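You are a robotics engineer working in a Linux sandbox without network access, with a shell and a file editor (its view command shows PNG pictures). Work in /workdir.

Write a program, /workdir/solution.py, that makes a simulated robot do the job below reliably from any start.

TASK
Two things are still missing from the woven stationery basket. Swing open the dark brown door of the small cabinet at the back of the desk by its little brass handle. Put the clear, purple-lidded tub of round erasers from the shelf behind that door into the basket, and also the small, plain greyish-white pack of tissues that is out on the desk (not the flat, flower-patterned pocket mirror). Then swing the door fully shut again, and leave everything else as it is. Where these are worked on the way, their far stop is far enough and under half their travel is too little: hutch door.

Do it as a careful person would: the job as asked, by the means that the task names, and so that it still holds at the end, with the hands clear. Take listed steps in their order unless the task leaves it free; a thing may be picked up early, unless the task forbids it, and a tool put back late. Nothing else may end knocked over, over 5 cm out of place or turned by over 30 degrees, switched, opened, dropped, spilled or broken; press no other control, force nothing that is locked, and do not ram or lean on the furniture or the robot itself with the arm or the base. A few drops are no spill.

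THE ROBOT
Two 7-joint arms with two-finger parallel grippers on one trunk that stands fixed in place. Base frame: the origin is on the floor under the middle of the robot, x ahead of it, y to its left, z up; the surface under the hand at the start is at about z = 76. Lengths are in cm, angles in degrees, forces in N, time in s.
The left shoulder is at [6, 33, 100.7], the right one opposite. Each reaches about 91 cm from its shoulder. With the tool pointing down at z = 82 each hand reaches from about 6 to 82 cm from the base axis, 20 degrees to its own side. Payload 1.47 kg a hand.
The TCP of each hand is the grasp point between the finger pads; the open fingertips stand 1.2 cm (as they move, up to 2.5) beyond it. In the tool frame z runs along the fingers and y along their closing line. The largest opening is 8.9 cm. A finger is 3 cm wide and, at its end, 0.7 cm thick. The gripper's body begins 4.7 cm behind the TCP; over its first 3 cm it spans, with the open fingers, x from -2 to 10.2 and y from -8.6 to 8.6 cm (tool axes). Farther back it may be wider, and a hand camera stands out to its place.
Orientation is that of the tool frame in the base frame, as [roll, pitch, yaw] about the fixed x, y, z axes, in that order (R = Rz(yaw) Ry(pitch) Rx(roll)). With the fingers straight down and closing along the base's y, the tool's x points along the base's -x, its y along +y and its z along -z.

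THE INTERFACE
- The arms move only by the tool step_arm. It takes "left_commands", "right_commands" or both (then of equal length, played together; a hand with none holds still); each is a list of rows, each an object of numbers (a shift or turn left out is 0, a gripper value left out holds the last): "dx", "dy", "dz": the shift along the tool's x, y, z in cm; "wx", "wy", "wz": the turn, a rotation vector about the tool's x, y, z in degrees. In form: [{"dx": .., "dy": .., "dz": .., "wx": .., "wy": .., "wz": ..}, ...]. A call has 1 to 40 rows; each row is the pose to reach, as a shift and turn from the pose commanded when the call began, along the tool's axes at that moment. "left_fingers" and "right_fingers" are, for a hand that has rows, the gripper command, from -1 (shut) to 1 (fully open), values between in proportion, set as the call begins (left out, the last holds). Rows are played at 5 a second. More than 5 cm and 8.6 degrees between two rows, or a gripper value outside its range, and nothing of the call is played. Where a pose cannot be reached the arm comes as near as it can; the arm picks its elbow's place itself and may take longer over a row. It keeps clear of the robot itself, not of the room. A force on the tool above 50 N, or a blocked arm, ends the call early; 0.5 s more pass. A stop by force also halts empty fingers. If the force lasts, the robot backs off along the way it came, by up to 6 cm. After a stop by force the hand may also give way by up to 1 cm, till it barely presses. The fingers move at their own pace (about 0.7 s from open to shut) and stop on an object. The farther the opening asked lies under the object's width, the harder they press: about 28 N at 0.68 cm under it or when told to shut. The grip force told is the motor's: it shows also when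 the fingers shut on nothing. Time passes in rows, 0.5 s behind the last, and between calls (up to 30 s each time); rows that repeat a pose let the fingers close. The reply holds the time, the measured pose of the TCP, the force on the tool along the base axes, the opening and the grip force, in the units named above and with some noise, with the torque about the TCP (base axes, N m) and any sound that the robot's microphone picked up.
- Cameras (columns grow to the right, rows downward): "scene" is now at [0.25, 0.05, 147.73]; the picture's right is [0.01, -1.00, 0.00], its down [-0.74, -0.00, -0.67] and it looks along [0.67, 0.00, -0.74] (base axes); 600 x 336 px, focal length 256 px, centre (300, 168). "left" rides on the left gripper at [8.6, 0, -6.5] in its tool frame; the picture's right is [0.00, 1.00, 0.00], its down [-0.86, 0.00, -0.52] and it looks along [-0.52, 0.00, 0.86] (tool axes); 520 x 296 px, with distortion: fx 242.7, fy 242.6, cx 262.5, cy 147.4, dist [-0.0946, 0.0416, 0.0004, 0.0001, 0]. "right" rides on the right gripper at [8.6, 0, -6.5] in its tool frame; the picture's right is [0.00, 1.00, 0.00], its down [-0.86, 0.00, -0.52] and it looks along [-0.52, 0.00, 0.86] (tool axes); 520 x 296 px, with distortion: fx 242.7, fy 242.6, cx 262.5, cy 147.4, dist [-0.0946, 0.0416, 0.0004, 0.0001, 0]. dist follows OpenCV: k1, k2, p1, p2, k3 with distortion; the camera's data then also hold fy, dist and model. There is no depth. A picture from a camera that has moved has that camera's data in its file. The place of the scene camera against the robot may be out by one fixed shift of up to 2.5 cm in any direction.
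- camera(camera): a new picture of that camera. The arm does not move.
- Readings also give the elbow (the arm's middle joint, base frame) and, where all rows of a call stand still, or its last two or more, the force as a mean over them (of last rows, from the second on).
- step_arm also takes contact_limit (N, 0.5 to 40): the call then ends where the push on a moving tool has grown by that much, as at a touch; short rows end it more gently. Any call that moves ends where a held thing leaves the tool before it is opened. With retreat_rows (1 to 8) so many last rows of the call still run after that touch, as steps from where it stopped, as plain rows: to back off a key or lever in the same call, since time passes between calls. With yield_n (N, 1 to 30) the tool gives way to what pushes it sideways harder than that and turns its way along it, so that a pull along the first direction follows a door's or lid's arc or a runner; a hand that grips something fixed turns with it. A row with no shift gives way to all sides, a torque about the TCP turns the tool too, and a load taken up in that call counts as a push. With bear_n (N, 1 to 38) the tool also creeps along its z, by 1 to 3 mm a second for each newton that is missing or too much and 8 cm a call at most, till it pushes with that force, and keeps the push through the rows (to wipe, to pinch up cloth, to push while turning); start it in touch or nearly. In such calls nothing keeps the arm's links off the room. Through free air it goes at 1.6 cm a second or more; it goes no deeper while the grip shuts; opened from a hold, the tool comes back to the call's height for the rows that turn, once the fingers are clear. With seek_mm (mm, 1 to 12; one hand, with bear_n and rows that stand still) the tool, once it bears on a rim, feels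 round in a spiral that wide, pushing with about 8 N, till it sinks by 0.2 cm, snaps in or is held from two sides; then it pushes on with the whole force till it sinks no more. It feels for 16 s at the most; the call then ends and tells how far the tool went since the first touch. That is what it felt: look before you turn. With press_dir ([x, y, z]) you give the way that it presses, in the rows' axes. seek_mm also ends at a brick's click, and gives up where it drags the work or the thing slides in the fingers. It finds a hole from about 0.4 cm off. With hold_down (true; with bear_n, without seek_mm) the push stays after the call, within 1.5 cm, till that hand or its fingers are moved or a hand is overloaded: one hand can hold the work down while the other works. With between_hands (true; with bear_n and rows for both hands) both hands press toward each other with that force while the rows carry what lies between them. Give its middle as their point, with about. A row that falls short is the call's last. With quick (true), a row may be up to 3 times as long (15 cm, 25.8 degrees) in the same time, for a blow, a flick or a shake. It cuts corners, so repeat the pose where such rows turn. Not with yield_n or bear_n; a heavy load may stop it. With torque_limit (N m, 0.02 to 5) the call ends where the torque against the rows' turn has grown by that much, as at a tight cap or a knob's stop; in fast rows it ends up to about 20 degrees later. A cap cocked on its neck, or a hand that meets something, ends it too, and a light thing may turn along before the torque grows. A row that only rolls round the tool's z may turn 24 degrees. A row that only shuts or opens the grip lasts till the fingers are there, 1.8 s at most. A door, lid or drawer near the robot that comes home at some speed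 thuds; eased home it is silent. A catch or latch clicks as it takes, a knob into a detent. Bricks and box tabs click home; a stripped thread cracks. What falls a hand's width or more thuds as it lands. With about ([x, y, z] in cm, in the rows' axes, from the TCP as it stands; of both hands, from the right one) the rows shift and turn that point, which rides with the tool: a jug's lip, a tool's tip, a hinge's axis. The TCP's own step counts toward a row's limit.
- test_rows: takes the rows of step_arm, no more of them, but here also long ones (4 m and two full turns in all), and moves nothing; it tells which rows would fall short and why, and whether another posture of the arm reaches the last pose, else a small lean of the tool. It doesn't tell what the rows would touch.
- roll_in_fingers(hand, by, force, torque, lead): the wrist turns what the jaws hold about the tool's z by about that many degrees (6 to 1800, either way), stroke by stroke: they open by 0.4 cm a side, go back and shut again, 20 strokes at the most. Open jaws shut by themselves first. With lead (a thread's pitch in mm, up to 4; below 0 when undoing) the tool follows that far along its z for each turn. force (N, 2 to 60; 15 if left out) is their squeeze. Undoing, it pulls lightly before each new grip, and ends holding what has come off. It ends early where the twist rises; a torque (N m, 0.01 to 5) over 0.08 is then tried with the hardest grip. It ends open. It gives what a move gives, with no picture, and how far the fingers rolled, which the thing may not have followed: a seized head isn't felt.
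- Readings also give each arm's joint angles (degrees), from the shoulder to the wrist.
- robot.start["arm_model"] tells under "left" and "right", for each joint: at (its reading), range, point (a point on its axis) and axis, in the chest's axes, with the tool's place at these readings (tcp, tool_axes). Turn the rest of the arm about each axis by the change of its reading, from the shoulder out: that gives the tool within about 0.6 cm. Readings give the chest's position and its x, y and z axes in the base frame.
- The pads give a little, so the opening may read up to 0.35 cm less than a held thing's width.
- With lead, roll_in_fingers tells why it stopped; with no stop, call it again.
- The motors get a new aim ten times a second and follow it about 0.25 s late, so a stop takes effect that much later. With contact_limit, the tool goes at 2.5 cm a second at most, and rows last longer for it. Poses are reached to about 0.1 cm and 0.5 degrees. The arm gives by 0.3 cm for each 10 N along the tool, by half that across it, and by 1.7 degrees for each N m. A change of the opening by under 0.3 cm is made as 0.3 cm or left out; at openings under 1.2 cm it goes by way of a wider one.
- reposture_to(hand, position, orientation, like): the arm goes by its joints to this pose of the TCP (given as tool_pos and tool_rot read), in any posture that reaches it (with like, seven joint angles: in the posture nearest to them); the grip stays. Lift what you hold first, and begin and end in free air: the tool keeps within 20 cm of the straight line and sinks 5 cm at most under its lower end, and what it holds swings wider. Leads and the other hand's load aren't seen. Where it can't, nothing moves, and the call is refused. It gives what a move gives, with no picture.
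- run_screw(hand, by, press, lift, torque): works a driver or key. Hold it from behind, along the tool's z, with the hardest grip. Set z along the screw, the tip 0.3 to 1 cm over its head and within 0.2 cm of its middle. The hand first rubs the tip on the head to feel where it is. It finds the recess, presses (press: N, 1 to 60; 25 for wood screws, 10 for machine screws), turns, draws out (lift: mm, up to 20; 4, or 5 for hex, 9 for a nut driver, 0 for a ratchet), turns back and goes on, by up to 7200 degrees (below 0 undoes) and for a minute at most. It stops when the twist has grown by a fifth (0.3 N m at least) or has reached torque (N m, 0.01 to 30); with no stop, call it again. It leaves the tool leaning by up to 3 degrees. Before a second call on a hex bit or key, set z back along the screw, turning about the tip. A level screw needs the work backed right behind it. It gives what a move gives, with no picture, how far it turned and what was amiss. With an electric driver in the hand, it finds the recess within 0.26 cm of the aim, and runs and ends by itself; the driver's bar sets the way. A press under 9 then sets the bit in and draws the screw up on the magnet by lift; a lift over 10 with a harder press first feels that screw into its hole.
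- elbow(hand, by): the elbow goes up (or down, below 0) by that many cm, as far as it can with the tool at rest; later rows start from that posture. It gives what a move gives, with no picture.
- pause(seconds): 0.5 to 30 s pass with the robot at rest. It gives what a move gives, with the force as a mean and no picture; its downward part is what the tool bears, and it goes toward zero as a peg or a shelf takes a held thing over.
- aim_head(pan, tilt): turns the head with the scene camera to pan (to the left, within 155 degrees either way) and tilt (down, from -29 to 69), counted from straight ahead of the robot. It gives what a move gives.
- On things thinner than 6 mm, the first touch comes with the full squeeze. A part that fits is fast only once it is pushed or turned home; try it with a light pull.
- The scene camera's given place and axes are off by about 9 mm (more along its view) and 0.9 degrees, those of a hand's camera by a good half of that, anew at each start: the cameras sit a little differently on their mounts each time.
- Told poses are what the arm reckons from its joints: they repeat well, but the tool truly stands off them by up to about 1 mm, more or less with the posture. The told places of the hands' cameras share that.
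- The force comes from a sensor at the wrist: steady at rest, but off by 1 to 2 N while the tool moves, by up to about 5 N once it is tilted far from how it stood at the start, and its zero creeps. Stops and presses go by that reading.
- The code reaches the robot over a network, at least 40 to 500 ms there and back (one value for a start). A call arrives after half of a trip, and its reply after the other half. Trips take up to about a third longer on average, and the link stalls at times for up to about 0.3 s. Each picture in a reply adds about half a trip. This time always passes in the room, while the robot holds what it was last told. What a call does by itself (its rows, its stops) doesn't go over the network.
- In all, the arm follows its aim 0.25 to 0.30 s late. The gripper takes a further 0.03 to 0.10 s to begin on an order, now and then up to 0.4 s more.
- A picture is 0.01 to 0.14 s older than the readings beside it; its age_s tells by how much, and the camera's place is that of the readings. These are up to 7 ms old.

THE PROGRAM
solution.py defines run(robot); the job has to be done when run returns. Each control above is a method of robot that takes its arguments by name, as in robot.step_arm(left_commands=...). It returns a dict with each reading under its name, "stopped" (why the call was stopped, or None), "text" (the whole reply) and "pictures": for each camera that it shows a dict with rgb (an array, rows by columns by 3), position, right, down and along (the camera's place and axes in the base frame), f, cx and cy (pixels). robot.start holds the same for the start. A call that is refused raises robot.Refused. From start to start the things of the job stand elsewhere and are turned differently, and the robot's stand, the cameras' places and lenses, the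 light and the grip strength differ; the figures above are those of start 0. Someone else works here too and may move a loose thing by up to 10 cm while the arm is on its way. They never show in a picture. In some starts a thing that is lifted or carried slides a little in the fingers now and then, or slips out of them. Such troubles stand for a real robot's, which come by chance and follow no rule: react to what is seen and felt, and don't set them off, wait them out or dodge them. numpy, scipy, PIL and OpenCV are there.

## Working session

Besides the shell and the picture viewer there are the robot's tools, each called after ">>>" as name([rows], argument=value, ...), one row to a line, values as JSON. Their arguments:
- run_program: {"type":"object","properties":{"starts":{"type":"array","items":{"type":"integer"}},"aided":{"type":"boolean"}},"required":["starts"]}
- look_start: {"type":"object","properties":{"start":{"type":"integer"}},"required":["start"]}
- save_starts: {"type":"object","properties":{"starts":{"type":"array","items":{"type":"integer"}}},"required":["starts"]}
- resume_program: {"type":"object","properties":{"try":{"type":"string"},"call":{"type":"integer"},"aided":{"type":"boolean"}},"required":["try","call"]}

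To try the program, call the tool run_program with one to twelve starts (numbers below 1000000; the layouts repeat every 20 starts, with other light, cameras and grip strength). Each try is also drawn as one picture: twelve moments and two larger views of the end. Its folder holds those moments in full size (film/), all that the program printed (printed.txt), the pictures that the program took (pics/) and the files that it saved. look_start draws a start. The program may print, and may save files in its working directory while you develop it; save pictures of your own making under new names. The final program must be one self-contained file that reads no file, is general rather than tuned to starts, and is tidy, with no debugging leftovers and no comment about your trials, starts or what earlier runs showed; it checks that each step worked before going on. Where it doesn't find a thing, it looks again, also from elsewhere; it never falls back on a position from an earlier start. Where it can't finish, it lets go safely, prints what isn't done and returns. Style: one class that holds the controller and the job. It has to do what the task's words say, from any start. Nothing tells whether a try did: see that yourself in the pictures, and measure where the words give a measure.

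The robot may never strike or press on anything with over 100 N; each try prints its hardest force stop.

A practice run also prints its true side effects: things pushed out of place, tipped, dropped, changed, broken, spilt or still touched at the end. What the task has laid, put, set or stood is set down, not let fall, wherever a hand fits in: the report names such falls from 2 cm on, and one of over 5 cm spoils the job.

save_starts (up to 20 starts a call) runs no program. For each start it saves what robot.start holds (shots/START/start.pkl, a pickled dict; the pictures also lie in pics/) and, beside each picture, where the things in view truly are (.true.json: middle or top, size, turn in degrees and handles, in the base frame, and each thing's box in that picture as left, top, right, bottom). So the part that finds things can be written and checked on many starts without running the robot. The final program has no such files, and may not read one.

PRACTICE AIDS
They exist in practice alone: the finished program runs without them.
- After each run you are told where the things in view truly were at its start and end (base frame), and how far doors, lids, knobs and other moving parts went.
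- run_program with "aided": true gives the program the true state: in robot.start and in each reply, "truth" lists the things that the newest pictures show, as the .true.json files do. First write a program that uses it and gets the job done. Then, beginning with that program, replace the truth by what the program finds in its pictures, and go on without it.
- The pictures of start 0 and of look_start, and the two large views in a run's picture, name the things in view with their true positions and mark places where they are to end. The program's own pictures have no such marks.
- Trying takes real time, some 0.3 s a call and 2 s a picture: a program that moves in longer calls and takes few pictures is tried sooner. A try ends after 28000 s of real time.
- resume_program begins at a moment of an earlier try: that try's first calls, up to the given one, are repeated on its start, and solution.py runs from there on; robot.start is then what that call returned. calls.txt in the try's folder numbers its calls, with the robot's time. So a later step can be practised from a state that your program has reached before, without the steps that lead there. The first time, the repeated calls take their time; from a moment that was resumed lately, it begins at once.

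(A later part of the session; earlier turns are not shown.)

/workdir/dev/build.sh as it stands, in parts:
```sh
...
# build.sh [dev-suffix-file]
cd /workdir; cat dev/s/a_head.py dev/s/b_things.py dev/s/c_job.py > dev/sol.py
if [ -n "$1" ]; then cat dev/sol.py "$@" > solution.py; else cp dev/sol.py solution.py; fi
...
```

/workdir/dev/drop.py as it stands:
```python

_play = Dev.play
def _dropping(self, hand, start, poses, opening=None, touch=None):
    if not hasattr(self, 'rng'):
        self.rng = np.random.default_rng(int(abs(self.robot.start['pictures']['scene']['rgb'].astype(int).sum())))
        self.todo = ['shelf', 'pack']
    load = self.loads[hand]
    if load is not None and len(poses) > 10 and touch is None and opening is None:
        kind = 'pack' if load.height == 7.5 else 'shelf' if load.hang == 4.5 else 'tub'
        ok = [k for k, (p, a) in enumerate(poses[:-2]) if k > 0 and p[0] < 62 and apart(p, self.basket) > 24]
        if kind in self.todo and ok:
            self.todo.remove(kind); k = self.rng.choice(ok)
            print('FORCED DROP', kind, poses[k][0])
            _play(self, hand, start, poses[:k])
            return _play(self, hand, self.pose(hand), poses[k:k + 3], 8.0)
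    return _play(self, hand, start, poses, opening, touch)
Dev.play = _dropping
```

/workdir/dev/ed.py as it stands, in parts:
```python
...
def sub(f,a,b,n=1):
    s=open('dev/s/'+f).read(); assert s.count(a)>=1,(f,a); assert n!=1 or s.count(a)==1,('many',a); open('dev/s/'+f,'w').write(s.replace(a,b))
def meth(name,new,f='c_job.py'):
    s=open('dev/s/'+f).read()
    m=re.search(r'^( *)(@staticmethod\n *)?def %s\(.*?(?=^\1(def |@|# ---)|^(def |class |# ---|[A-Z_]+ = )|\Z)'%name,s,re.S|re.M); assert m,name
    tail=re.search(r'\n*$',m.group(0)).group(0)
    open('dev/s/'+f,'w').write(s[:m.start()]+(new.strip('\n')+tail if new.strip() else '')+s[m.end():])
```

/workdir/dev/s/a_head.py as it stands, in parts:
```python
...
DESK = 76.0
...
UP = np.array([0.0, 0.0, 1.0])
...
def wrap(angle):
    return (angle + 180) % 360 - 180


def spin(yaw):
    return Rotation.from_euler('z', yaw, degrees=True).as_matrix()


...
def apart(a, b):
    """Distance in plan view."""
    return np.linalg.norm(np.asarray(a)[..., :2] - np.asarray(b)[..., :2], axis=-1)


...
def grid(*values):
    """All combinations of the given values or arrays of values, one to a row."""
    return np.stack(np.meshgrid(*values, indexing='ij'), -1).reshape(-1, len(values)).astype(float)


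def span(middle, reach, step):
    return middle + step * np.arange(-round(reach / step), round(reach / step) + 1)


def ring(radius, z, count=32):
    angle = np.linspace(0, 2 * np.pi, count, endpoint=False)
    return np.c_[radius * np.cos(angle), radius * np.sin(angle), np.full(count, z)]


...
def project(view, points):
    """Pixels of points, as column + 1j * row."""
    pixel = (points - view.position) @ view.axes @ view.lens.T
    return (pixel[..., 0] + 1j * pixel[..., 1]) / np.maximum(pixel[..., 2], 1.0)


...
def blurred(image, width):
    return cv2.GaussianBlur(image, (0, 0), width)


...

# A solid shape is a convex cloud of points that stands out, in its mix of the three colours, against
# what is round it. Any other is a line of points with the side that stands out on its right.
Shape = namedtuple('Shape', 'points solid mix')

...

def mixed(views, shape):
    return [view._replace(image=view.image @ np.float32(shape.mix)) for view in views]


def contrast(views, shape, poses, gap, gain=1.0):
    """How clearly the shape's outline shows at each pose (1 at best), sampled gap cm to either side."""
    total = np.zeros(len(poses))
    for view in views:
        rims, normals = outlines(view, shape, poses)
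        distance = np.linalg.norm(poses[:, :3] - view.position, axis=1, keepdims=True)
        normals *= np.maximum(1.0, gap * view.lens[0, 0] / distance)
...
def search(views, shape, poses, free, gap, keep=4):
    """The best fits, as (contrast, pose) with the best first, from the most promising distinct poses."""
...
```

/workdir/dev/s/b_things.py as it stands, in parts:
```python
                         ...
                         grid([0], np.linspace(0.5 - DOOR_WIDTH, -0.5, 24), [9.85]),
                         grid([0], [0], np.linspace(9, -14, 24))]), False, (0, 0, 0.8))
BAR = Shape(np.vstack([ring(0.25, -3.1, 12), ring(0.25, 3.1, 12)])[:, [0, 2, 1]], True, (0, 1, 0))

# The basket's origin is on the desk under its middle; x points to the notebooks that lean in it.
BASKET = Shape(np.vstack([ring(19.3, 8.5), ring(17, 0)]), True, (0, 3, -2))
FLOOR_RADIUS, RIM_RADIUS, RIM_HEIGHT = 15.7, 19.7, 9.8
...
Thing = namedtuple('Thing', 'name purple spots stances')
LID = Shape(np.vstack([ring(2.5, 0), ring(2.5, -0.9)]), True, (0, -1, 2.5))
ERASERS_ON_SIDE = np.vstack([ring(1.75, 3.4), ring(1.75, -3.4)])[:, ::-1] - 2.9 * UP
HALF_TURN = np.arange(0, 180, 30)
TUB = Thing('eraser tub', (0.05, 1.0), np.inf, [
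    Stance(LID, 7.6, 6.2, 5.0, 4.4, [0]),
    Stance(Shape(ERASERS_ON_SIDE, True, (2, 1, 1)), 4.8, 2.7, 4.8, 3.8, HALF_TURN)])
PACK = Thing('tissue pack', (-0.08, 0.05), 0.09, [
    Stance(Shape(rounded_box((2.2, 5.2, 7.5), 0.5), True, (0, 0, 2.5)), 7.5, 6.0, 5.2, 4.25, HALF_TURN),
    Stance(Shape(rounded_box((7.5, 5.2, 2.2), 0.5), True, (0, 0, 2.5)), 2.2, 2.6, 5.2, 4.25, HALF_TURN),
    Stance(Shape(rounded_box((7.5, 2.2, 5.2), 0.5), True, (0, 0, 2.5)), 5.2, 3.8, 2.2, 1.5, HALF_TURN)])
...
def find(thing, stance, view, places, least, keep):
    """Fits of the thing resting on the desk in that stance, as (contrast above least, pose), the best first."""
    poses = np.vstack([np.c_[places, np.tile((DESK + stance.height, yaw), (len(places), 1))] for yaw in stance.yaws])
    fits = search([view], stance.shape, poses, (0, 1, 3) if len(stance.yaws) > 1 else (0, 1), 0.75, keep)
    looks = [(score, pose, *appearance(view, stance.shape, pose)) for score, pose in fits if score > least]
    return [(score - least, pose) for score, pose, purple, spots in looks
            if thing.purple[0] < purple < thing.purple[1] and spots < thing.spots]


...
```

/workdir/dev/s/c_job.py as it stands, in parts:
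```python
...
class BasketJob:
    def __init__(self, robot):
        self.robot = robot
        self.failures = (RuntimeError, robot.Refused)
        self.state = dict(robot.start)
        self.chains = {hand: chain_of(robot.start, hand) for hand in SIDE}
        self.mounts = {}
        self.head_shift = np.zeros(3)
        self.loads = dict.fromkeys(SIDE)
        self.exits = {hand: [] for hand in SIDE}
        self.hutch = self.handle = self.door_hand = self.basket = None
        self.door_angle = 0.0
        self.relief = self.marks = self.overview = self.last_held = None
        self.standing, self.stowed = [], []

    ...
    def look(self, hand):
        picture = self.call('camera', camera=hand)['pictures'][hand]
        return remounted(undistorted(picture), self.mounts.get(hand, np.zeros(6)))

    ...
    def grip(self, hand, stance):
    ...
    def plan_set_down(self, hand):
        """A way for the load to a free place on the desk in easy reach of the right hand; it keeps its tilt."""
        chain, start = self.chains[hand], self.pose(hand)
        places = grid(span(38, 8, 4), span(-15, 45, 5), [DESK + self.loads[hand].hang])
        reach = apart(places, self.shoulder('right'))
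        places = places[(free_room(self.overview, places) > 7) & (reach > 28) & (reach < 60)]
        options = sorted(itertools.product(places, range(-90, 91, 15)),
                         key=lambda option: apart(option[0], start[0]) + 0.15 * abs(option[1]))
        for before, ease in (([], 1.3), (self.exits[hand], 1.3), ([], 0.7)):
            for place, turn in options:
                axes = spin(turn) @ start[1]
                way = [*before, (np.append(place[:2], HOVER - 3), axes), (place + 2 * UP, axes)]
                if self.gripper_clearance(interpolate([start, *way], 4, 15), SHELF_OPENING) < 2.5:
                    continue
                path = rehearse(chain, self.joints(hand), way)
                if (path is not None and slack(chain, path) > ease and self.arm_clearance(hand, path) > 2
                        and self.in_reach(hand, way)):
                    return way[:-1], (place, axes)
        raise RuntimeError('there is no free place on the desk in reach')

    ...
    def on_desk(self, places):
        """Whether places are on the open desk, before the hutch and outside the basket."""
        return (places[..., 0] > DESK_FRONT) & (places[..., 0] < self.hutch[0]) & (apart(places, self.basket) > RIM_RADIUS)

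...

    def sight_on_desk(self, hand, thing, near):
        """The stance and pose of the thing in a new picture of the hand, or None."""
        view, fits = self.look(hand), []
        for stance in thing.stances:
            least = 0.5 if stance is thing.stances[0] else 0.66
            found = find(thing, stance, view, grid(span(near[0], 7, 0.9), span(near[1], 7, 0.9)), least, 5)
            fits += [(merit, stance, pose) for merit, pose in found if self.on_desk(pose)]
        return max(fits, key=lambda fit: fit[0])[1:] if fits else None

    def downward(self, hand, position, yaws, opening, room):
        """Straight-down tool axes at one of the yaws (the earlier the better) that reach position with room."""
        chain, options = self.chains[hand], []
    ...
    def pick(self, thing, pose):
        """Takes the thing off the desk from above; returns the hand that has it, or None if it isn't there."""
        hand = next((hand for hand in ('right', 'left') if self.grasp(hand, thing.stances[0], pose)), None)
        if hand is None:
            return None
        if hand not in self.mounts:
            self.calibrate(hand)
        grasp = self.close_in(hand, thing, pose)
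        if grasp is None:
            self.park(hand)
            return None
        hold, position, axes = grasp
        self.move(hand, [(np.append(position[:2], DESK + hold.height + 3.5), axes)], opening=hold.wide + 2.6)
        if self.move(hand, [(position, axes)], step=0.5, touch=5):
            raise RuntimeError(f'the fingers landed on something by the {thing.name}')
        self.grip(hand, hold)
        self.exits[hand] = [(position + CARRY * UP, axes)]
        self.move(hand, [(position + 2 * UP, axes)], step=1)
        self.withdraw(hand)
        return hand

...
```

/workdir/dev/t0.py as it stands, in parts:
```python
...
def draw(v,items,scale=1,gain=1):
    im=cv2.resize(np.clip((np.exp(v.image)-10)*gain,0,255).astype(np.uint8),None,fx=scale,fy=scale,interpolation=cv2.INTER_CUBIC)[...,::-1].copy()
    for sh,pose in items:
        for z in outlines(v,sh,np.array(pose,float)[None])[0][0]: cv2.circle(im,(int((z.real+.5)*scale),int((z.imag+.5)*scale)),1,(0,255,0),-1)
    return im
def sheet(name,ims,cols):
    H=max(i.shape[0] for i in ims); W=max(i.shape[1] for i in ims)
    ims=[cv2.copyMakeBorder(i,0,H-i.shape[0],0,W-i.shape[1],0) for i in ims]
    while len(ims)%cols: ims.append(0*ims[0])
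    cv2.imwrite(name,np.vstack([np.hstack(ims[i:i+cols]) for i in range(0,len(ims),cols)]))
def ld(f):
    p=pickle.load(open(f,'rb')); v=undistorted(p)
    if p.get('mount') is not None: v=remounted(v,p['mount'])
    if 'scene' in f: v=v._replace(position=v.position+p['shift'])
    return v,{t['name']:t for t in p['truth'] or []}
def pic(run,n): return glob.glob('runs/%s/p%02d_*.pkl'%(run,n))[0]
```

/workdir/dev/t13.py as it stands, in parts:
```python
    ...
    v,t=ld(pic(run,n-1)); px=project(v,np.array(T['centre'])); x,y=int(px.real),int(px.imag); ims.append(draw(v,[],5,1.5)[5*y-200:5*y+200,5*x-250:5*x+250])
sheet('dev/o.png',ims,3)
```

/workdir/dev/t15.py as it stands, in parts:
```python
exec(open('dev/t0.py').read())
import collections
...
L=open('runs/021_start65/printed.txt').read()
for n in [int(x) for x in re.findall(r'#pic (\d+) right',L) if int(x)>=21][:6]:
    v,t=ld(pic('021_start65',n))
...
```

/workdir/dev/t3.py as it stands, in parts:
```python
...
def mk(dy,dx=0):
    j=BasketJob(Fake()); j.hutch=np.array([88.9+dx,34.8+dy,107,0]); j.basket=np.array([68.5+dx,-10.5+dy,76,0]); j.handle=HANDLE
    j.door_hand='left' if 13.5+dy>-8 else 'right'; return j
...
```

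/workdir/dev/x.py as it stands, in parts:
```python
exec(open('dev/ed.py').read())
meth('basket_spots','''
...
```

```bash
cd /workdir; ls runs | tail -6; for s in 60 76; do echo == $s; sed -n '/FORCED DROP shelf/,$p' runs/022_start$s/printed.txt | grep -vE '^ *>|^ *$' | sed 's/door\[[^ ]* [^ ]* [^ ]* //; s/basket\[[^ ]* [^ ]* [^ ]* //' | cut -c1-170 | sed -n '/~changes/,$p' | grep -vE 'spot_on_shelf|search (638|35|59)' | head -32; done
```

```text
022_start60
022_start62
022_start65
022_start66
022_start67
022_start76
== 60
   ~changes [[18.0, 42.0], [43.0, 9.0], [133.0, 31.0], [50.0, 99.0], [14.0, 56.0], [56.0, 97.0], [66.0, 122.0], [108.0, 156.0]]
  spot_on_desk(tissue pack,view)
     ~purple spots 0.01 -0.03
     ~purple spots 0.01 -0.03
  = spot_on_desk ([35.9, 10.22, 83.5, 14.93],[35.9, 10.22, 83.5, 14.91])
  spot_on_desk(eraser tub,view)
  = spot_on_desk ()
  carry(eraser tub,[43.46, 8.94, 76.0, 0.0])
    pick(eraser tub,[43.46, 8.94, 76.0, 0.0])
      sight_on_desk(right,eraser tub,[43.46, 8.94, 76.0, 0.0])
         #pic 21 right tub[44.3, 9.0, 78.3]/-126.0 pack[35.7, 10.6, 79.7]/-75.0
         ~search 289 ((0.47,[37.19, 10.85, 83.6, 0.0]),(0.47,[37.19, 10.84, 83.6, 0.0])) 0.0s
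         ~search 1734 ((0.76,[43.4, 9.42, 80.8, 145.7]),(0.76,[43.4, 9.42, 80.8, 145.67])) 0.2s
         ~purple spots 0.18 0.10
         ~purple spots 0.18 0.10
      = sight_on_desk (stance4.8,[43.4, 9.42, 80.8, 145.7])
      sight_on_desk(right,eraser tub,[43.4, 9.42, 80.8, 145.7])
         #pic 22 right tub[44.3, 9.0, 78.3]/-126.0 pack[35.7, 10.6, 79.7]/-75.0
         ~search 289 ((0.33,[37.28, 10.0, 83.6, 0.0]),(0.33,[37.27, 10.01, 83.6, 0.0])) 0.1s
         ~search 1734 ((0.55,[42.88, 10.31, 80.8, 142.17]),(0.48,[42.62, 10.07, 80.8, -21.14])) 0.2s
  carry(eraser tub,[56.18, 97.43, 76.0, 0.0])
    pick(eraser tub,[56.18, 97.43, 76.0, 0.0])
  carry(eraser tub,[50.05, 98.82, 76.0, 0.0])
    pick(eraser tub,[50.05, 98.82, 76.0, 0.0])
  carry(eraser tub,[66.23, 122.07, 76.0, 0.0])
    pick(eraser tub,[66.23, 122.07, 76.0, 0.0])
   #pic 23 scene tub[44.3, 9.0, 78.3]/-126.0 pack[35.7, 10.6, 79.7]/-75.0
  spot_on_desk(eraser tub,view)
  = spot_on_desk ()
   #pic 24 scene tub[44.3, 9.0, 78.3]/-126.0 pack[35.7, 10.6, 79.7]/-75.0
  spot_on_desk(eraser tub,view)
  = spot_on_desk ()
== 76
   ~changes [[33.0, -38.0], [131.0, -23.0], [72.0, -112.0], [17.0, -40.0]]
  spot_on_desk(tissue pack,view)
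     ~purple spots 0.02 -0.02
     ~purple spots 0.02 -0.02
  = spot_on_desk ([34.58, -18.41, 83.5, 141.86],[34.58, -18.41, 83.5, 141.86])
  spot_on_desk(eraser tub,view)
  = spot_on_desk ()
  carry(eraser tub,[32.86, -38.31, 76.0, 0.0])
    pick(eraser tub,[32.86, -38.31, 76.0, 0.0])
      sight_on_desk(right,eraser tub,[32.86, -38.31, 76.0, 0.0])
         #pic 16 right tub[34.4, -39.0, 78.3]/-93.0 pack[34.7, -18.7, 79.7]/-128.0
         ~search 289 ((0.33,[35.94, -38.11, 83.6, 0.0]),(0.32,[35.94, -38.11, 83.6, 0.0])) 0.1s
         ~search 1734 ((0.73,[33.14, -38.76, 80.8, -0.72]),(0.38,[26.51, -40.75, 80.8, 13.78])) 0.2s
         ~purple spots 0.12 0.11
      = sight_on_desk (stance4.8,[33.14, -38.76, 80.8, -0.72])
      sight_on_desk(right,eraser tub,[33.14, -38.76, 80.8, -0.72])
         #pic 17 right tub[34.4, -39.0, 78.3]/-93.0 pack[34.7, -18.7, 79.7]/-128.0
         ~search 289 ((0.34,[31.69, -39.05, 83.6, 0.0]),(0.26,[24.39, -43.25, 83.6, 0.0])) 0.1s
         ~search 1734 ((0.63,[34.95, -38.81, 80.8, 1.16]),(0.51,[33.5, -38.37, 80.8, -1.33])) 0.2s
  carry(eraser tub,[72.44, -112.13, 76.0, 0.0])
    pick(eraser tub,[72.44, -112.13, 76.0, 0.0])
   #pic 18 scene tub[34.4, -39.0, 78.3]/-93.0 pack[34.7, -18.7, 79.7]/-128.0
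  spot_on_desk(eraser tub,view)
  = spot_on_desk ()
   #pic 19 scene tub[34.4, -39.0, 78.3]/-93.0 pack[34.7, -18.7, 79.7]/-128.0
  spot_on_desk(eraser tub,view)
  = spot_on_desk ()
   #pic 20 scene tub[34.4, -39.0, 78.3]/-93.0 pack[34.7, -18.7, 79.7]/-128.0
  spot_on_desk(eraser tub,view)
  = spot_on_desk ()
   #pic 21 scene tub[34.4, -39.0, 78.3]/-93.0 pack[34.7, -18.7, 79.7]/-128.0
  spot_on_desk(eraser tub,view)
```

```bash
cd /workdir; for s in 66 67; do echo == $s; grep -E 'FORCED|^(Eraser|Tissue|Door|Giving|Not done|All done)|STOP|= sight_on_desk|= carry|~changes' runs/022_start$s/printed.txt | cut -c1-190 | head -36; done
```

```text
== 66
FORCED DROP shelf [47.7  3.3 98.5]
Eraser tub: the left hand lost what it held.
   ~changes [[17.0, 40.0], [45.0, -2.0], [131.0, 37.0]]
      = sight_on_desk (stance4.8,[45.2, -1.75, 80.8, 43.23])
      = sight_on_desk (stance7.5,[34.55, 11.33, 83.5, 130.48])
      = sight_on_desk (stance7.5,[34.6, 11.29, 83.5, 129.96])
FORCED DROP pack [48.9  4.6 96.7]
Tissue pack: the right hand lost what it held.
   ~changes [[36.0, 11.0], [19.0, -36.0], [51.0, 18.0], [16.0, -38.0], [16.0, -50.0], [18.0, -44.0]]
      = sight_on_desk (stance2.2,[53.17, 19.36, 78.2, 29.53])
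      = sight_on_desk (stance2.2,[53.02, 19.02, 78.2, 29.93])
Tissue pack: there is no free place on the desk in reach.
       >310s l 11 [53.  18.9 79.2] q [-1, 20, 18, 123, -10, 38, 54] F [0, 0, 0] w4.38/14 STOP stopped in row 9 (left hand): the force on the tool changed by as much as was asked; the command
   ~changes [[56.0, 22.0], [36.0, 11.0], [71.0, 107.0], [18.0, -35.0], [54.0, 94.0], [92.0, 105.0], [16.0, -50.0], [88.0, 112.0]]
      = sight_on_desk (stance2.2,[53.16, 19.08, 78.2, 30.66])
      = sight_on_desk (stance2.2,[53.33, 18.88, 78.2, 29.34])
Tissue pack: there is no free place on the desk in reach.
       >360s l 11 [53.2 18.9 79.2] q [2, 20, 15, 123, -9, 37, 52] F [-2, 1, 4] w4.38/15 STOP stopped in row 10 (left hand): the force on the tool changed by as much as was asked; the command
   ~changes [[56.0, 22.0], [18.0, 41.0], [36.0, 11.0], [18.0, -35.0], [52.0, 91.0]]
      = sight_on_desk (stance2.2,[53.03, 18.9, 78.2, 30.32])
      = sight_on_desk (stance2.2,[53.24, 18.69, 78.2, 29.56])
Tissue pack: there is no free place on the desk in reach.
       >412s l 10 [53.2 18.6 79.2] q [-7, 22, 24, 123, -14, 38, 57] F [1, 0, 1] w4.38/16 STOP stopped in row 8 (left hand): the force on the tool changed by as much as was asked; the command
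   ~changes [[57.0, 22.0], [36.0, 11.0], [17.0, 42.0], [18.0, -35.0], [18.0, 37.0]]
      = sight_on_desk (stance2.2,[53.01, 18.64, 78.2, 30.23])
      = sight_on_desk (stance2.2,[53.13, 18.65, 78.2, 210.0])
Tissue pack: there is no free place on the desk in reach.
       >464s l 10 [53.2 18.6 79.2] q [-2, 21, 19, 123, -11, 38, 55] F [0, 0, 0] w4.38/15 STOP stopped in row 9 (left hand): the force on the tool changed by as much as was asked; the command
   ~changes [[56.0, 21.0], [36.0, 11.0], [18.0, -35.0], [52.0, 91.0]]
      = sight_on_desk (stance2.2,[52.94, 18.72, 78.2, 30.63])
      = sight_on_desk (stance2.2,[53.06, 18.73, 78.2, 29.87])
Tissue pack: there is no free place on the desk in reach.
       >513s l 10 [53.1 18.8 79.2] q [2, 20, 15, 123, -9, 37, 53] F [0, 0, 0] w4.41/15 STOP stopped in row 8 (left hand): the force on the tool changed by as much as was asked; the commanded
   ~changes [[18.0, 41.0], [56.0, 22.0], [36.0, 11.0], [18.0, -35.0], [52.0, 91.0]]
      = sight_on_desk (stance2.2,[52.96, 18.77, 78.2, 29.92])
      = sight_on_desk (stance2.2,[53.06, 18.82, 78.2, 29.9])
== 67
FORCED DROP shelf [47.6  3.4 98.5]
Eraser tub: the left hand lost what it held.
   ~changes [[19.0, 41.0], [15.0, 33.0], [65.0, 122.0], [41.0, 6.0], [134.0, 36.0], [14.0, 55.0], [8.0, 49.0], [14.0, 47.0]]
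      = sight_on_desk (stance4.8,[40.62, 5.8, 80.8, -3.29])
      = sight_on_desk (stance4.8,[41.73, 5.85, 80.8, 178.88])
         >217s r 39 [ 68.  -16.7  80.7] q [-6, 47, 29, 81, -24, 58, -152] F [1, 0, 0] w4.51/27 STOP stopped in row 25 (right hand): the force on the tool changed by as much as was asked; the
  = carry delivered
   ~changes [[17.0, -45.0], [18.0, 38.0], [15.0, -28.0], [9.0, -37.0], [65.0, 122.0], [134.0, 36.0], [14.0, 55.0], [71.0, -17.0]]
      = sight_on_desk (stance7.5,[31.03, 9.29, 83.5, 163.3])
      = sight_on_desk (stance7.5,[31.11, 9.32, 83.5, 163.88])
FORCED DROP pack [34.1  8.3 99.9]
Tissue pack: the right hand lost what it held.
   ~changes [[15.0, -44.0], [111.0, -173.0], [33.0, 9.0], [49.0, 27.0], [87.0, -144.0], [8.0, -66.0], [8.0, -31.0], [106.0, -150.0]]
      = sight_on_desk (stance7.5,[49.57, 27.74, 83.5, -9.81])
      = sight_on_desk (stance7.5,[55.05, 36.43, 83.5, 90.57])
      = sight_on_desk (stance7.5,[54.66, 36.94, 83.5, 91.05])
Tissue pack: the fingers shut on nothing.
   ~changes [[15.0, -45.0], [99.0, -160.0], [19.0, 41.0], [65.0, 122.0], [102.0, -137.0], [33.0, 9.0], [49.0, 27.0], [129.0, 79.0]]
      = sight_on_desk (stance7.5,[49.58, 27.74, 83.5, 169.9])
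      = sight_on_desk (stance2.2,[48.93, 27.07, 78.2, 79.76])
      = sight_on_desk (stance2.2,[49.23, 27.58, 78.2, 79.79])
Tissue pack: there is no free place on the desk in reach.
       >404s l 10 [49.2 27.5 79.2] q [-19, 13, 25, 136, -10, 34, -85] F [0, -1, 0] w4.63/13 STOP stopped in row 8 (left hand): the force on the tool changed by as much as was asked; the comm
   ~changes [[16.0, -47.0], [19.0, 40.0], [100.0, -160.0], [49.0, 25.0], [65.0, 122.0], [33.0, 9.0], [13.0, 56.0], [120.0, 186.0]]
      = sight_on_desk (stance7.5,[49.36, 27.28, 83.5, 172.71])
      = sight_on_desk (stance7.5,[55.03, 36.44, 83.5, 90.43])
      = sight_on_desk (stance7.5,[54.61, 36.94, 83.5, 91.08])
Tissue pack: the fingers shut on nothing.
   ~changes [[16.0, -46.0], [19.0, 48.0], [100.0, -160.0], [48.0, 25.0], [66.0, 125.0], [115.0, 179.0], [10.0, 31.0], [33.0, 9.0]]
      = sight_on_desk (stance7.5,[49.2, 27.28, 83.5, -7.57])
      = sight_on_desk (stance7.5,[54.98, 36.31, 83.5, 90.3])
      = sight_on_desk (stance7.5,[54.61, 36.97, 83.5, 90.97])
Tissue pack: the fingers shut on nothing.
   ~changes [[16.0, -46.0], [18.0, 39.0], [100.0, -160.0], [65.0, 122.0], [49.0, 25.0], [33.0, 9.0], [13.0, 56.0], [8.0, -65.0]]
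      = sight_on_desk (stance7.5,[49.29, 27.23, 83.5, -7.9])
      = sight_on_desk (stance7.5,[55.01, 36.42, 83.5, 90.48])
```

```bash
cd /workdir; cat > dev/t16.py <<'EOF'
exec(open('dev/t0.py').read())
import re
cases=[]
for f in sorted(glob.glob('runs/02[12]_start*/printed.txt')):
    L=open(f).read().split('\n'); run=f.split('/')[1]; k=0
    for i,l in enumerate(L):
        m=re.match(r' *sight_on_desk\((\w+),eraser tub,(\[.*\])\)',l)
        if m:
            n=int(re.search(r'#pic (\d+)',L[i+1]).group(1)); v,t=ld(pic(run,n)); T=t.get('eraser tub'); near=np.array(eval(m.group(2)))
            if T and T['centre'][2]<79 and apart(T['centre'],near)<6 and k<3: cases.append((run,n,v,T,near)); k+=1
def vivid(im):
    t=blurred(im[...,[0,2]]-im[...,[1]],.8); return np.linalg.norm(t-np.median(t,(0,1)),axis=2)
ims=[]
for r,h,w,b in ((1.75,3.4,0,1),(1.7,3.5,8,0),(1.7,3.5,8,.4),(1.6,3.6,8,.25),(1.6,3.6,12,.25),(1.55,3.6,12,0)):
    res=[]
    for run,n,v,T,near in cases:
        sh=Shape(np.vstack([ring(r,h),ring(r,-h)])[:,::-1]-2.85*UP,True,(1,0,0))
        f=w*vivid(v.image)+b*(v.image@np.float32((2,1,1))); v2=v._replace(image=np.dstack([f,f,f]))
        sc,p=search([v2],sh,grid(span(near[0],7,.9),span(near[1],7,.9),[80.8],HALF_TURN),(0,1,3),.75,3)[0]
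        d=(p[:3]-T['centre'])@spin(p[3]); res.append((sc,abs(d[0]),abs(d[1]),abs(wrap(2*(p[3]-T['yaw']-90)))/2))
        if (r,w)==(1.6,8):
            px=project(v,np.array(T['centre'])); x,y=int(px.real),int(px.imag); ims.append(draw(v,[(sh,p)],2,1.3)[max(2*y-130,0):2*y+130,max(2*x-150,0):2*x+150])
    res=np.array(res); print(r,h,w,b,'score',np.sort(res[:,0]),'max err',res[:,1:].max(0))
sheet('dev/o.png',ims,5)
EOF
python3 dev/t16.py
```

```text
1.75 3.4 0 1 score [0.65 0.7  0.73 0.76 0.77 0.77 0.79 0.79 0.84 0.85] max err [1.25 0.29 4.25]
1.7 3.5 8 0 score [0.43 0.54 0.58 0.58 0.61 0.65 0.65 0.69 0.7  0.73] max err [ 1.93  0.26 11.64]
1.7 3.5 8 0.4 score [0.67 0.68 0.68 0.7  0.78 0.81 0.82 0.85 0.86 0.87] max err [ 1.9   0.3  12.56]
1.6 3.6 8 0.25 score [0.57 0.64 0.65 0.71 0.8  0.8  0.83 0.84 0.84 0.85] max err [ 1.77  0.35 11.48]
1.6 3.6 12 0.25 score [0.61 0.68 0.7  0.75 0.84 0.85 0.85 0.86 0.87 0.87] max err [ 1.75  0.34 11.3 ]
1.55 3.6 12 0 score [0.54 0.58 0.68 0.7  0.78 0.8  0.8  0.81 0.83 0.85] max err [2.23 0.17 3.54]
```

View /workdir/dev/o.png

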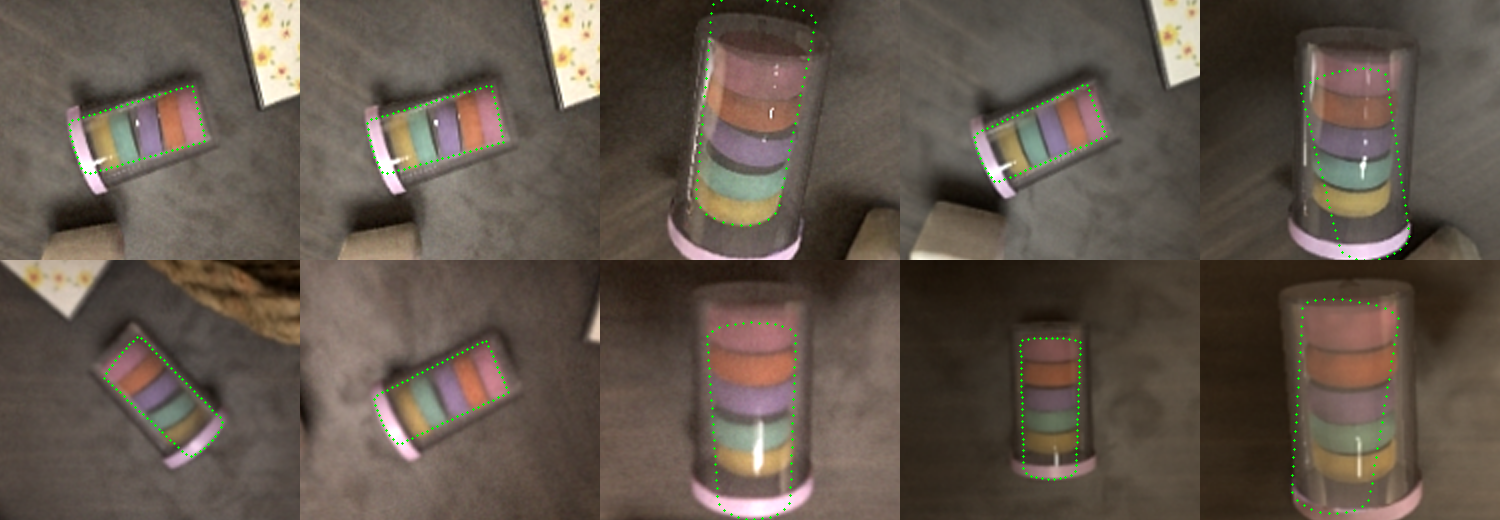

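```bash
cd /workdir; sed -i 's/^for r,h,w,b in .*/for r,h,w,b in ((1.7,3.0,0,1),(1.6,3.0,0,1.3),(1.6,3.0,8,.5),(1.6,2.9,12,.5),(1.7,3.0,8,.8),(1.55,3.0,12,.25)):/; s/(r,w)==(1.6,8)/(r,w)==(1.6,12)/' dev/t16.py; python3 dev/t16.py
```

```text
1.7 3.0 0 1 score [0.66 0.67 0.69 0.74 0.8  0.82 0.82 0.86 0.87 0.91] max err [1.35 0.34 7.92]
1.6 3.0 0 1.3 score [0.57 0.74 0.82 0.83 0.84 0.87 0.87 0.87 0.88 0.89] max err [0.44 0.37 7.27]
1.6 3.0 8 0.5 score [0.85 0.88 0.89 0.9  0.94 0.94 0.94 0.96 0.96 0.96] max err [0.18 0.25 4.69]
1.6 2.9 12 0.5 score [0.79 0.93 0.95 0.97 0.97 0.97 0.98 0.99 0.99 0.99] max err [0.84 0.25 4.87]
1.7 3.0 8 0.8 score [0.84 0.86 0.86 0.89 0.94 0.94 0.96 0.96 0.97 0.98] max err [0.37 0.34 4.63]
1.55 3.0 12 0.25 score [0.86 0.92 0.93 0.94 0.95 0.95 0.97 0.97 0.97 0.97] max err [0.18 0.22 4.64]
```

```bash
cd /workdir; python3 - <<'EOF'
exec(open('dev/ed.py').read())
sub('a_head.py',"""# A solid shape is a convex cloud of points that stands out, in its mix of the three colours, against
# what is round it. Any other is a line of points with the side that stands out on its right.
Shape = namedtuple('Shape', 'points solid mix')""","""# A solid shape is a convex cloud of points that stands out against what is round it, in its mix of red,
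# green, blue and colourfulness. Any other is a line of points with the side that stands out on its right.
Shape = namedtuple('Shape', 'points solid mix')""")
meth('mixed','''
def mixed(views, shape):
    """The views with the single channel in which the shape stands out."""
    images = []
    for view in views:
        tint = blurred(view.image[..., [0, 2]] - view.image[..., [1]], 0.8)
        colourfulness = np.linalg.norm(tint - np.median(tint[::4, ::4], (0, 1)), axis=2)
        images.append(np.dstack([view.image, colourfulness]) @ np.float32(shape.mix))
    return [view._replace(image=image) for view, image in zip(views, images)]
''','a_head.py')
s=open('dev/s/b_things.py').read()
for a in ('(0, 0, 0.8))','(0, 1, 0))','(0, 3, -2))','(0, -1, 2.5))','(0, 0, 2.5))'):
    assert a in s,a; s=s.replace(a,a[:-2]+', 0))')
open('dev/s/b_things.py','w').write(s)
sub('b_things.py',"ERASERS_ON_SIDE = np.vstack([ring(1.75, 3.4), ring(1.75, -3.4)])[:, ::-1] - 2.9 * UP","ERASERS_ON_SIDE = np.vstack([ring(1.6, 3), ring(1.6, -3)])[:, ::-1] - 2.85 * UP")
sub('b_things.py',"True, (2, 1, 1))","True, (0.8, 0.4, 0.4, 10))")
sub('b_things.py',"as (contrast above least, pose), the best first","as (contrast, pose), the best first")
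sub('b_things.py',"return [(score - least, pose) for score","return [(score, pose) for score")
meth('sight_on_desk','''
    def sight_on_desk(self, hand, thing, near):
        """The stance and pose of the thing in a new picture of the hand, or None."""
        view, fits = self.look(hand), []
        places = grid(span(near[0], 7, 0.9), span(near[1], 7, 0.9))
        for stance in thing.stances:
            for score, pose in find(thing, stance, view, places, 0.52 if stance is thing.stances[0] else 0.66, 5):
                if self.on_desk(pose) and all(np.linalg.norm(pose[:3] - top) > 2 for top in self.phantoms):
                    fits.append((score - 0.01 * apart(pose, near), stance, pose))
        return max(fits, key=lambda fit: fit[0])[1:] if fits else None
''')
sub('c_job.py',"self.standing, self.stowed = [], []","self.standing, self.stowed, self.phantoms = [], [], []")
sub('c_job.py',"""        self.grip(hand, hold)
        self.exits""","""        self.phantoms.append(np.append(position[:2], DESK + hold.height))
        self.grip(hand, hold)
        self.phantoms.pop()
        self.exits""")
sub('c_job.py',"(place + 2 * UP, axes)]","(place + 3.5 * UP, axes)]")
s=open('dev/drop.py').read()
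s=s.replace("self.todo = ['shelf', 'pack']","self.todo = [self.rng.choice(['shelf', 'shelf', 'tub']), 'pack']")
open('dev/drop.py','w').write(s)
EOF
dev/build.sh dev/w.py dev/drop.py; grep -n 'Shape(' dev/s/b_things.py | cut -c1-150
cat > dev/t17.py <<'EOF'
exec(open('dev/t3.py').read().split("if __name__")[0])
import re
from multiprocessing import Pool
jobs=[]
for f in sorted(glob.glob('runs/02[0-2]_start*/printed.txt')):
    L=open(f).read().split('\n'); run=f.split('/')[1]; b=np.array(eval(re.search(r'BASKET (\[.*?\])','\n'.join(L)).group(1))); k=0
    for i,l in enumerate(L):
        m=re.match(r' *sight_on_desk\((\w+),(.*?),(\[.*\])\)',l)
        if m and k<12: k+=1; jobs.append((run,int(re.search(r'#pic (\d+)',L[i+1]).group(1)),m.group(2),np.array(eval(m.group(3))),b))
def one(a):
    run,n,name,near,b=a; v,t=ld(pic(run,n)); j=mk(round((b[1]+10.5)/5)*5); j.basket=b; j.look=lambda h:v
    thing=PACK if 'pack' in name else TUB; T=t.get('mini tissue pack' if thing is PACK else 'eraser tub')
    r=j.sight_on_desk('right',thing,near); there=T and apart(T['centre'],near)<7
    if r is None: return 'ok-none' if not there else 'MISS %s %d %s %s'%(run,n,name,T['centre'])
    if T and apart(r[1],T['centre'])<1 and abs(T['centre'][2]-DESK-r[0].height/2)<1: return 'ok'
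    return 'WRONG %s %d %s %s %s %s'%(run,n,name,r[0].height,r[1],T and T['centre'])
import collections
with Pool(2) as p: print(*collections.Counter(p.map(one,jobs)).items(),sep='\n')
EOF
time OMP_NUM_THREADS=1 python3 dev/t17.py
```

```text
31:FRAME = Shape(np.vstack([grid([0], [-DOOR_WIDTH], np.linspace(-14, 9, 24)),
34:BAR = Shape(np.vstack([ring(0.25, -3.1, 12), ring(0.25, 3.1, 12)])[:, [0, 2, 1]], True, (0, 1, 0, 0))
37:BASKET = Shape(np.vstack([ring(19.3, 8.5), ring(17, 0)]), True, (0, 3, -2, 0))
45:LID = Shape(np.vstack([ring(2.5, 0), ring(2.5, -0.9)]), True, (0, -1, 2.5, 0))
50:    Stance(Shape(ERASERS_ON_SIDE, True, (0.8, 0.4, 0.4, 10)), 4.8, 2.7, 4.8, 3.8, HALF_TURN)])
52:    Stance(Shape(rounded_box((2.2, 5.2, 7.5), 0.5), True, (0, 0, 2.5, 0)), 7.5, 6.0, 5.2, 4.25, HALF_TURN),
53:    Stance(Shape(rounded_box((7.5, 5.2, 2.2), 0.5), True, (0, 0, 2.5, 0)), 2.2, 2.6, 5.2, 4.25, HALF_TURN),
54:    Stance(Shape(rounded_box((7.5, 2.2, 5.2), 0.5), True, (0, 0, 2.5, 0)), 5.2, 3.8, 2.2, 1.5, HALF_TURN)])
('ok', 137)
('ok-none', 9)
('WRONG 021_start69 24 tissue pack 7.5 [ 32.8 -20.2  83.5 184.5] [31.0, -20.2, 77.1]', 1)
('WRONG 022_start62 29 tissue pack 7.5 [ 37.7  10.1  83.5 -20.4] [36.6, 12.1, 77.1]', 1)
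('WRONG 022_start67 33 tissue pack 7.5 [54.7 36.9 83.5 91.1] [49.2, 27.1, 77.6]', 1)
real	0m45.519s
user	1m22.916s
sys	0m1.409s
```

>>> run_program(starts=[80,86,87,96,81,94], aided=true)

```text
start 80: the program ran to its end; ended at 405 s after 183 calls; force stops 0; side effects: none; picture: runs/023_start80/film.png
truly, at the start (base frame, cm): hutch door middle [89.6, 21.0, 104.5], turned to 0.0 degrees (shut 0.0, open 100.0); woven basket middle [68.3, -10.6, 80.9], turned -90.0 degrees; mini tissue pack middle [35.7, 10.6, 79.7], turned -75.0 degrees
truly, at the end (base frame, cm): hutch door middle [89.6, 21.0, 104.5], turned to 0.0 degrees (shut 0.0, open 100.0); eraser tub middle [68.8, -17.6, 80.3], turned 94.0 degrees; woven basket middle [68.3, -10.6, 80.9], turned -90.0 degrees; mini tissue pack middle [64.5, -10.6, 79.3], turned -100.0 degrees
truly, parts that move: hutch door turns from 0 (shut) to 100 (open) degrees: 0 at the start, 0 to 98.2 on the way, 0 at the end; lemon print bag clip lever turns from 0 (shut) to 20 (open) degrees: -0 at the start, -0 to -0 on the way, -0 at the end; tomato gift tag turns from -40 (shut) to 40 (open) degrees: -0 at the start, -0 to -0 on the way, -0 at the end; correction tape supply reel turns from 0 (shut) to 360 (open) degrees: -0 at the start, -0 to -0 on the way, -0 at the end; biscuit clip lever turns from 0 (shut) to 16 (open) degrees: -0 at the start, -0 to -0 on the way, -0 at the end; grey floral bag clip lever turns from 0 (shut) to 20 (open) degrees: -0 at the start, -0 to -0 on the way, -0 at the end; blue pocket notebook cover turns from 0 (shut) to 175 (open) degrees: -0 at the start, -0 to -0 on the way, -0 at the end; rainbow pocket notebook cover turns from 0 (shut) to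 175 (open) degrees: -0 at the start, -0 to -0 on the way, -0 at the end

start 86: the program ran to its end; ended at 399 s after 206 calls; force stops 0; side effects: tissue pack was dropped, not set down; mini tissue pack was let fall 16 cm into its place; picture: runs/023_start86/film.png
truly, at the start (base frame, cm): hutch door middle [89.6, 21.1, 104.5], turned to 0.0 degrees (shut 0.0, open 100.0); woven basket middle [68.3, -10.5, 80.9], turned -90.0 degrees; mini tissue pack middle [34.5, 11.4, 79.7], turned 40.0 degrees
truly, at the end (base frame, cm): hutch door middle [89.6, 21.1, 104.5], turned to 0.0 degrees (shut 0.0, open 100.0); eraser tub middle [67.0, -19.0, 80.3], turned -83.0 degrees; woven basket middle [68.3, -10.5, 80.9], turned -90.0 degrees
truly, parts that move: hutch door turns from 0 (shut) to 100 (open) degrees: 0 at the start, 0 to 98.2 on the way, 0 at the end; tomato gift tag turns from -40 (shut) to 40 (open) degrees: -0 at the start, -0 to -0 on the way, -0 at the end; tie-dye memo pad cover turns from 0 (shut) to 190 (open) degrees: -0 at the start, -0 to -0 on the way, -0 at the end; biscuit clip lever turns from 0 (shut) to 16 (open) degrees: -0 at the start, -0 to -0 on the way, -0 at the end; lemon print bag clip lever turns from 0 (shut) to 20 (open) degrees: -0 at the start, -0 to -0 on the way, -0 at the end; grey floral bag clip lever turns from 0 (shut) to 20 (open) degrees: -0 at the start, -0 to -0 on the way, -0 at the end; correction tape supply reel turns from 0 (shut) to 360 (open) degrees: -0 at the start, -0 to -0 on the way, -0 at the end; blue pocket notebook cover turns from 0 (shut) to 175 (open) degrees: -0 at the start, -0 to -0 on the way, -0 at the end

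start 87: the program ran to its end; ended at 467 s after 225 calls; force stops 0; side effects: none; picture: runs/023_start87/film.png
truly, at the start (base frame, cm): hutch door middle [89.6, 21.0, 104.5], turned to 0.0 degrees (shut 0.0, open 100.0); woven basket middle [68.3, -10.6, 80.9], turned -90.0 degrees; mini tissue pack middle [31.0, 9.3, 79.7], turned -107.0 degrees
truly, at the end (base frame, cm): hutch door middle [89.6, 21.0, 104.5], turned to 0.0 degrees (shut 0.0, open 100.0); eraser tub middle [60.7, -13.7, 79.4], turned -95.0 degrees; woven basket middle [68.3, -10.6, 80.9], turned -90.0 degrees; mini tissue pack middle [69.0, -19.2, 79.1], turned -100.0 degrees
truly, parts that move: hutch door turns from 0 (shut) to 100 (open) degrees: 0 at the start, 0 to 98.3 on the way, 0 at the end; tomato gift tag turns from -40 (shut) to 40 (open) degrees: -0 at the start, -0 to -0 on the way, -0 at the end; lemon print bag clip lever turns from 0 (shut) to 20 (open) degrees: -0 at the start, -0 to -0 on the way, -0 at the end; biscuit clip lever turns from 0 (shut) to 16 (open) degrees: -0 at the start, -0 to -0 on the way, -0 at the end; grey floral bag clip lever turns from 0 (shut) to 20 (open) degrees: -0 at the start, -0 to -0 on the way, -0 at the end; correction tape supply reel turns from 0 (shut) to 360 (open) degrees: -0 at the start, -0 to -0 on the way, -0 at the end; blue pocket notebook cover turns from 0 (shut) to 175 (open) degrees: -0 at the start, -0 to -0 on the way, -0 at the end; rainbow pocket notebook cover turns from 0 (shut) to 175 (open) degrees: -0 at the start, -0 to -0 on the way, -0 at the end

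start 96: the program ran to its end; ended at 295 s after 147 calls; force stops 0; side effects: tissue pack is still touched; picture: runs/023_start96/film.png
truly, at the start (base frame, cm): hutch door middle [89.6, -8.9, 104.5], turned to 0.0 degrees (shut 0.0, open 100.0); woven basket middle [68.3, -40.5, 80.9], turned -90.0 degrees; mini tissue pack middle [34.7, -18.7, 79.7], turned -128.0 degrees
truly, at the end (base frame, cm): hutch door middle [89.6, -8.9, 104.5], turned to 0.0 degrees (shut 0.0, open 100.0); eraser tub middle [60.7, -52.2, 80.5], turned 77.0 degrees; woven basket middle [68.3, -40.5, 80.9], turned -90.0 degrees; mini tissue pack middle [17.2, -28.8, 76.2], turned 126.0 degrees
truly, parts that move: hutch door turns from 0 (shut) to 100 (open) degrees: 0 at the start, 0 to 87.4 on the way, 0 at the end; lemon print bag clip lever turns from 0 (shut) to 20 (open) degrees: -0 at the start, -0 to -0 on the way, -0 at the end; tomato gift tag turns from -40 (shut) to 40 (open) degrees: -0 at the start, -0 to -0 on the way, -0 at the end; correction tape supply reel turns from 0 (shut) to 360 (open) degrees: -0 at the start, -0 to -0 on the way, 0 at the end; grey floral bag clip lever turns from 0 (shut) to 20 (open) degrees: -0 at the start, -0 to -0 on the way, -0 at the end; biscuit clip lever turns from 0 (shut) to 16 (open) degrees: -0 at the start, -0 to -0 on the way, -0 at the end; blue pocket notebook cover turns from 0 (shut) to 175 (open) degrees: -0 at the start, -0 to -0 on the way, -0 at the end; rainbow pocket notebook cover turns from 0 (shut) to 175 (open) degrees: -0 at the start, -0 to -0 on the way, -0 at the end

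start 81: the program ran to its end; ended at 430 s after 216 calls; force stops 0; side effects: none; picture: runs/023_start81/film.png
truly, at the start (base frame, cm): hutch door middle [89.6, 11.0, 104.5], turned to 0.0 degrees (shut 0.0, open 100.0); woven basket middle [68.3, -20.6, 80.9], turned -90.0 degrees; mini tissue pack middle [42.4, -0.1, 79.7], turned 3.0 degrees
truly, at the end (base frame, cm): hutch door middle [89.6, 11.0, 104.5], turned to 0.0 degrees (shut 0.0, open 100.0); eraser tub middle [61.6, -32.2, 80.5], turned 72.0 degrees; woven basket middle [68.3, -20.6, 80.9], turned -90.0 degrees; mini tissue pack middle [68.4, -27.6, 79.2], turned 79.0 degrees
truly, parts that move: hutch door turns from 0 (shut) to 100 (open) degrees: 0 at the start, 0 to 98.9 on the way, 0 at the end; tomato gift tag turns from -40 (shut) to 40 (open) degrees: -0 at the start, -0 to -0 on the way, -0 at the end; tie-dye memo pad cover turns from 0 (shut) to 190 (open) degrees: -0 at the start, -0 to -0 on the way, -0 at the end; biscuit clip lever turns from 0 (shut) to 16 (open) degrees: -0 at the start, -0 to -0 on the way, -0 at the end; lemon print bag clip lever turns from 0 (shut) to 20 (open) degrees: -0 at the start, -0 to -0 on the way, -0 at the end; grey floral bag clip lever turns from 0 (shut) to 20 (open) degrees: -0 at the start, -0 to -0 on the way, -0 at the end; correction tape supply reel turns from 0 (shut) to 360 (open) degrees: -0 at the start, -0 to -0 on the way, -0 at the end; blue pocket notebook cover turns from 0 (shut) to 175 (open) degrees: -0 at the start, -0 to -0 on the way, -0 at the end

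start 94: the program ran to its end; ended at 393 s after 174 calls; force stops 0; side effects: eraser tub was dropped, not set down; eraser tub was let fall 19 cm into its place; picture: runs/023_start94/film.png
truly, at the start (base frame, cm): hutch door middle [89.6, 26.1, 104.5], turned to 0.0 degrees (shut 0.0, open 100.0); woven basket middle [68.3, -5.5, 80.9], turned -90.0 degrees; mini tissue pack middle [36.0, 15.4, 79.7], turned -137.0 degrees
truly, at the end (base frame, cm): hutch door middle [89.6, 26.1, 104.5], turned to 0.0 degrees (shut 0.0, open 100.0); eraser tub middle [53.1, 8.7, 79.2], turned 134.0 degrees; woven basket middle [68.3, -5.5, 80.9], turned -90.0 degrees; mini tissue pack middle [64.9, -5.7, 79.3], turned 90.0 degrees
truly, parts that move: hutch door turns from 0 (shut) to 100 (open) degrees: 0 at the start, 0 to 98.6 on the way, 0 at the end; tomato gift tag turns from -40 (shut) to 40 (open) degrees: -0 at the start, -0 to -0 on the way, -0 at the end; tie-dye memo pad cover turns from 0 (shut) to 190 (open) degrees: -0 at the start, -0 to -0 on the way, -0 at the end; biscuit clip lever turns from 0 (shut) to 16 (open) degrees: -0 at the start, -0 to -0 on the way, -0 at the end; lemon print bag clip lever turns from 0 (shut) to 20 (open) degrees: -0 at the start, -0 to -0 on the way, -0 at the end; grey floral bag clip lever turns from 0 (shut) to 20 (open) degrees: -0 at the start, -0 to -0 on the way, -0 at the end; correction tape supply reel turns from 0 (shut) to 360 (open) degrees: -0 at the start, -0 to -0 on the way, 0 at the end; blue pocket notebook cover turns from 0 (shut) to 175 (open) degrees: -0 at the start, -0 to -0 on the way, -0 at the end
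```

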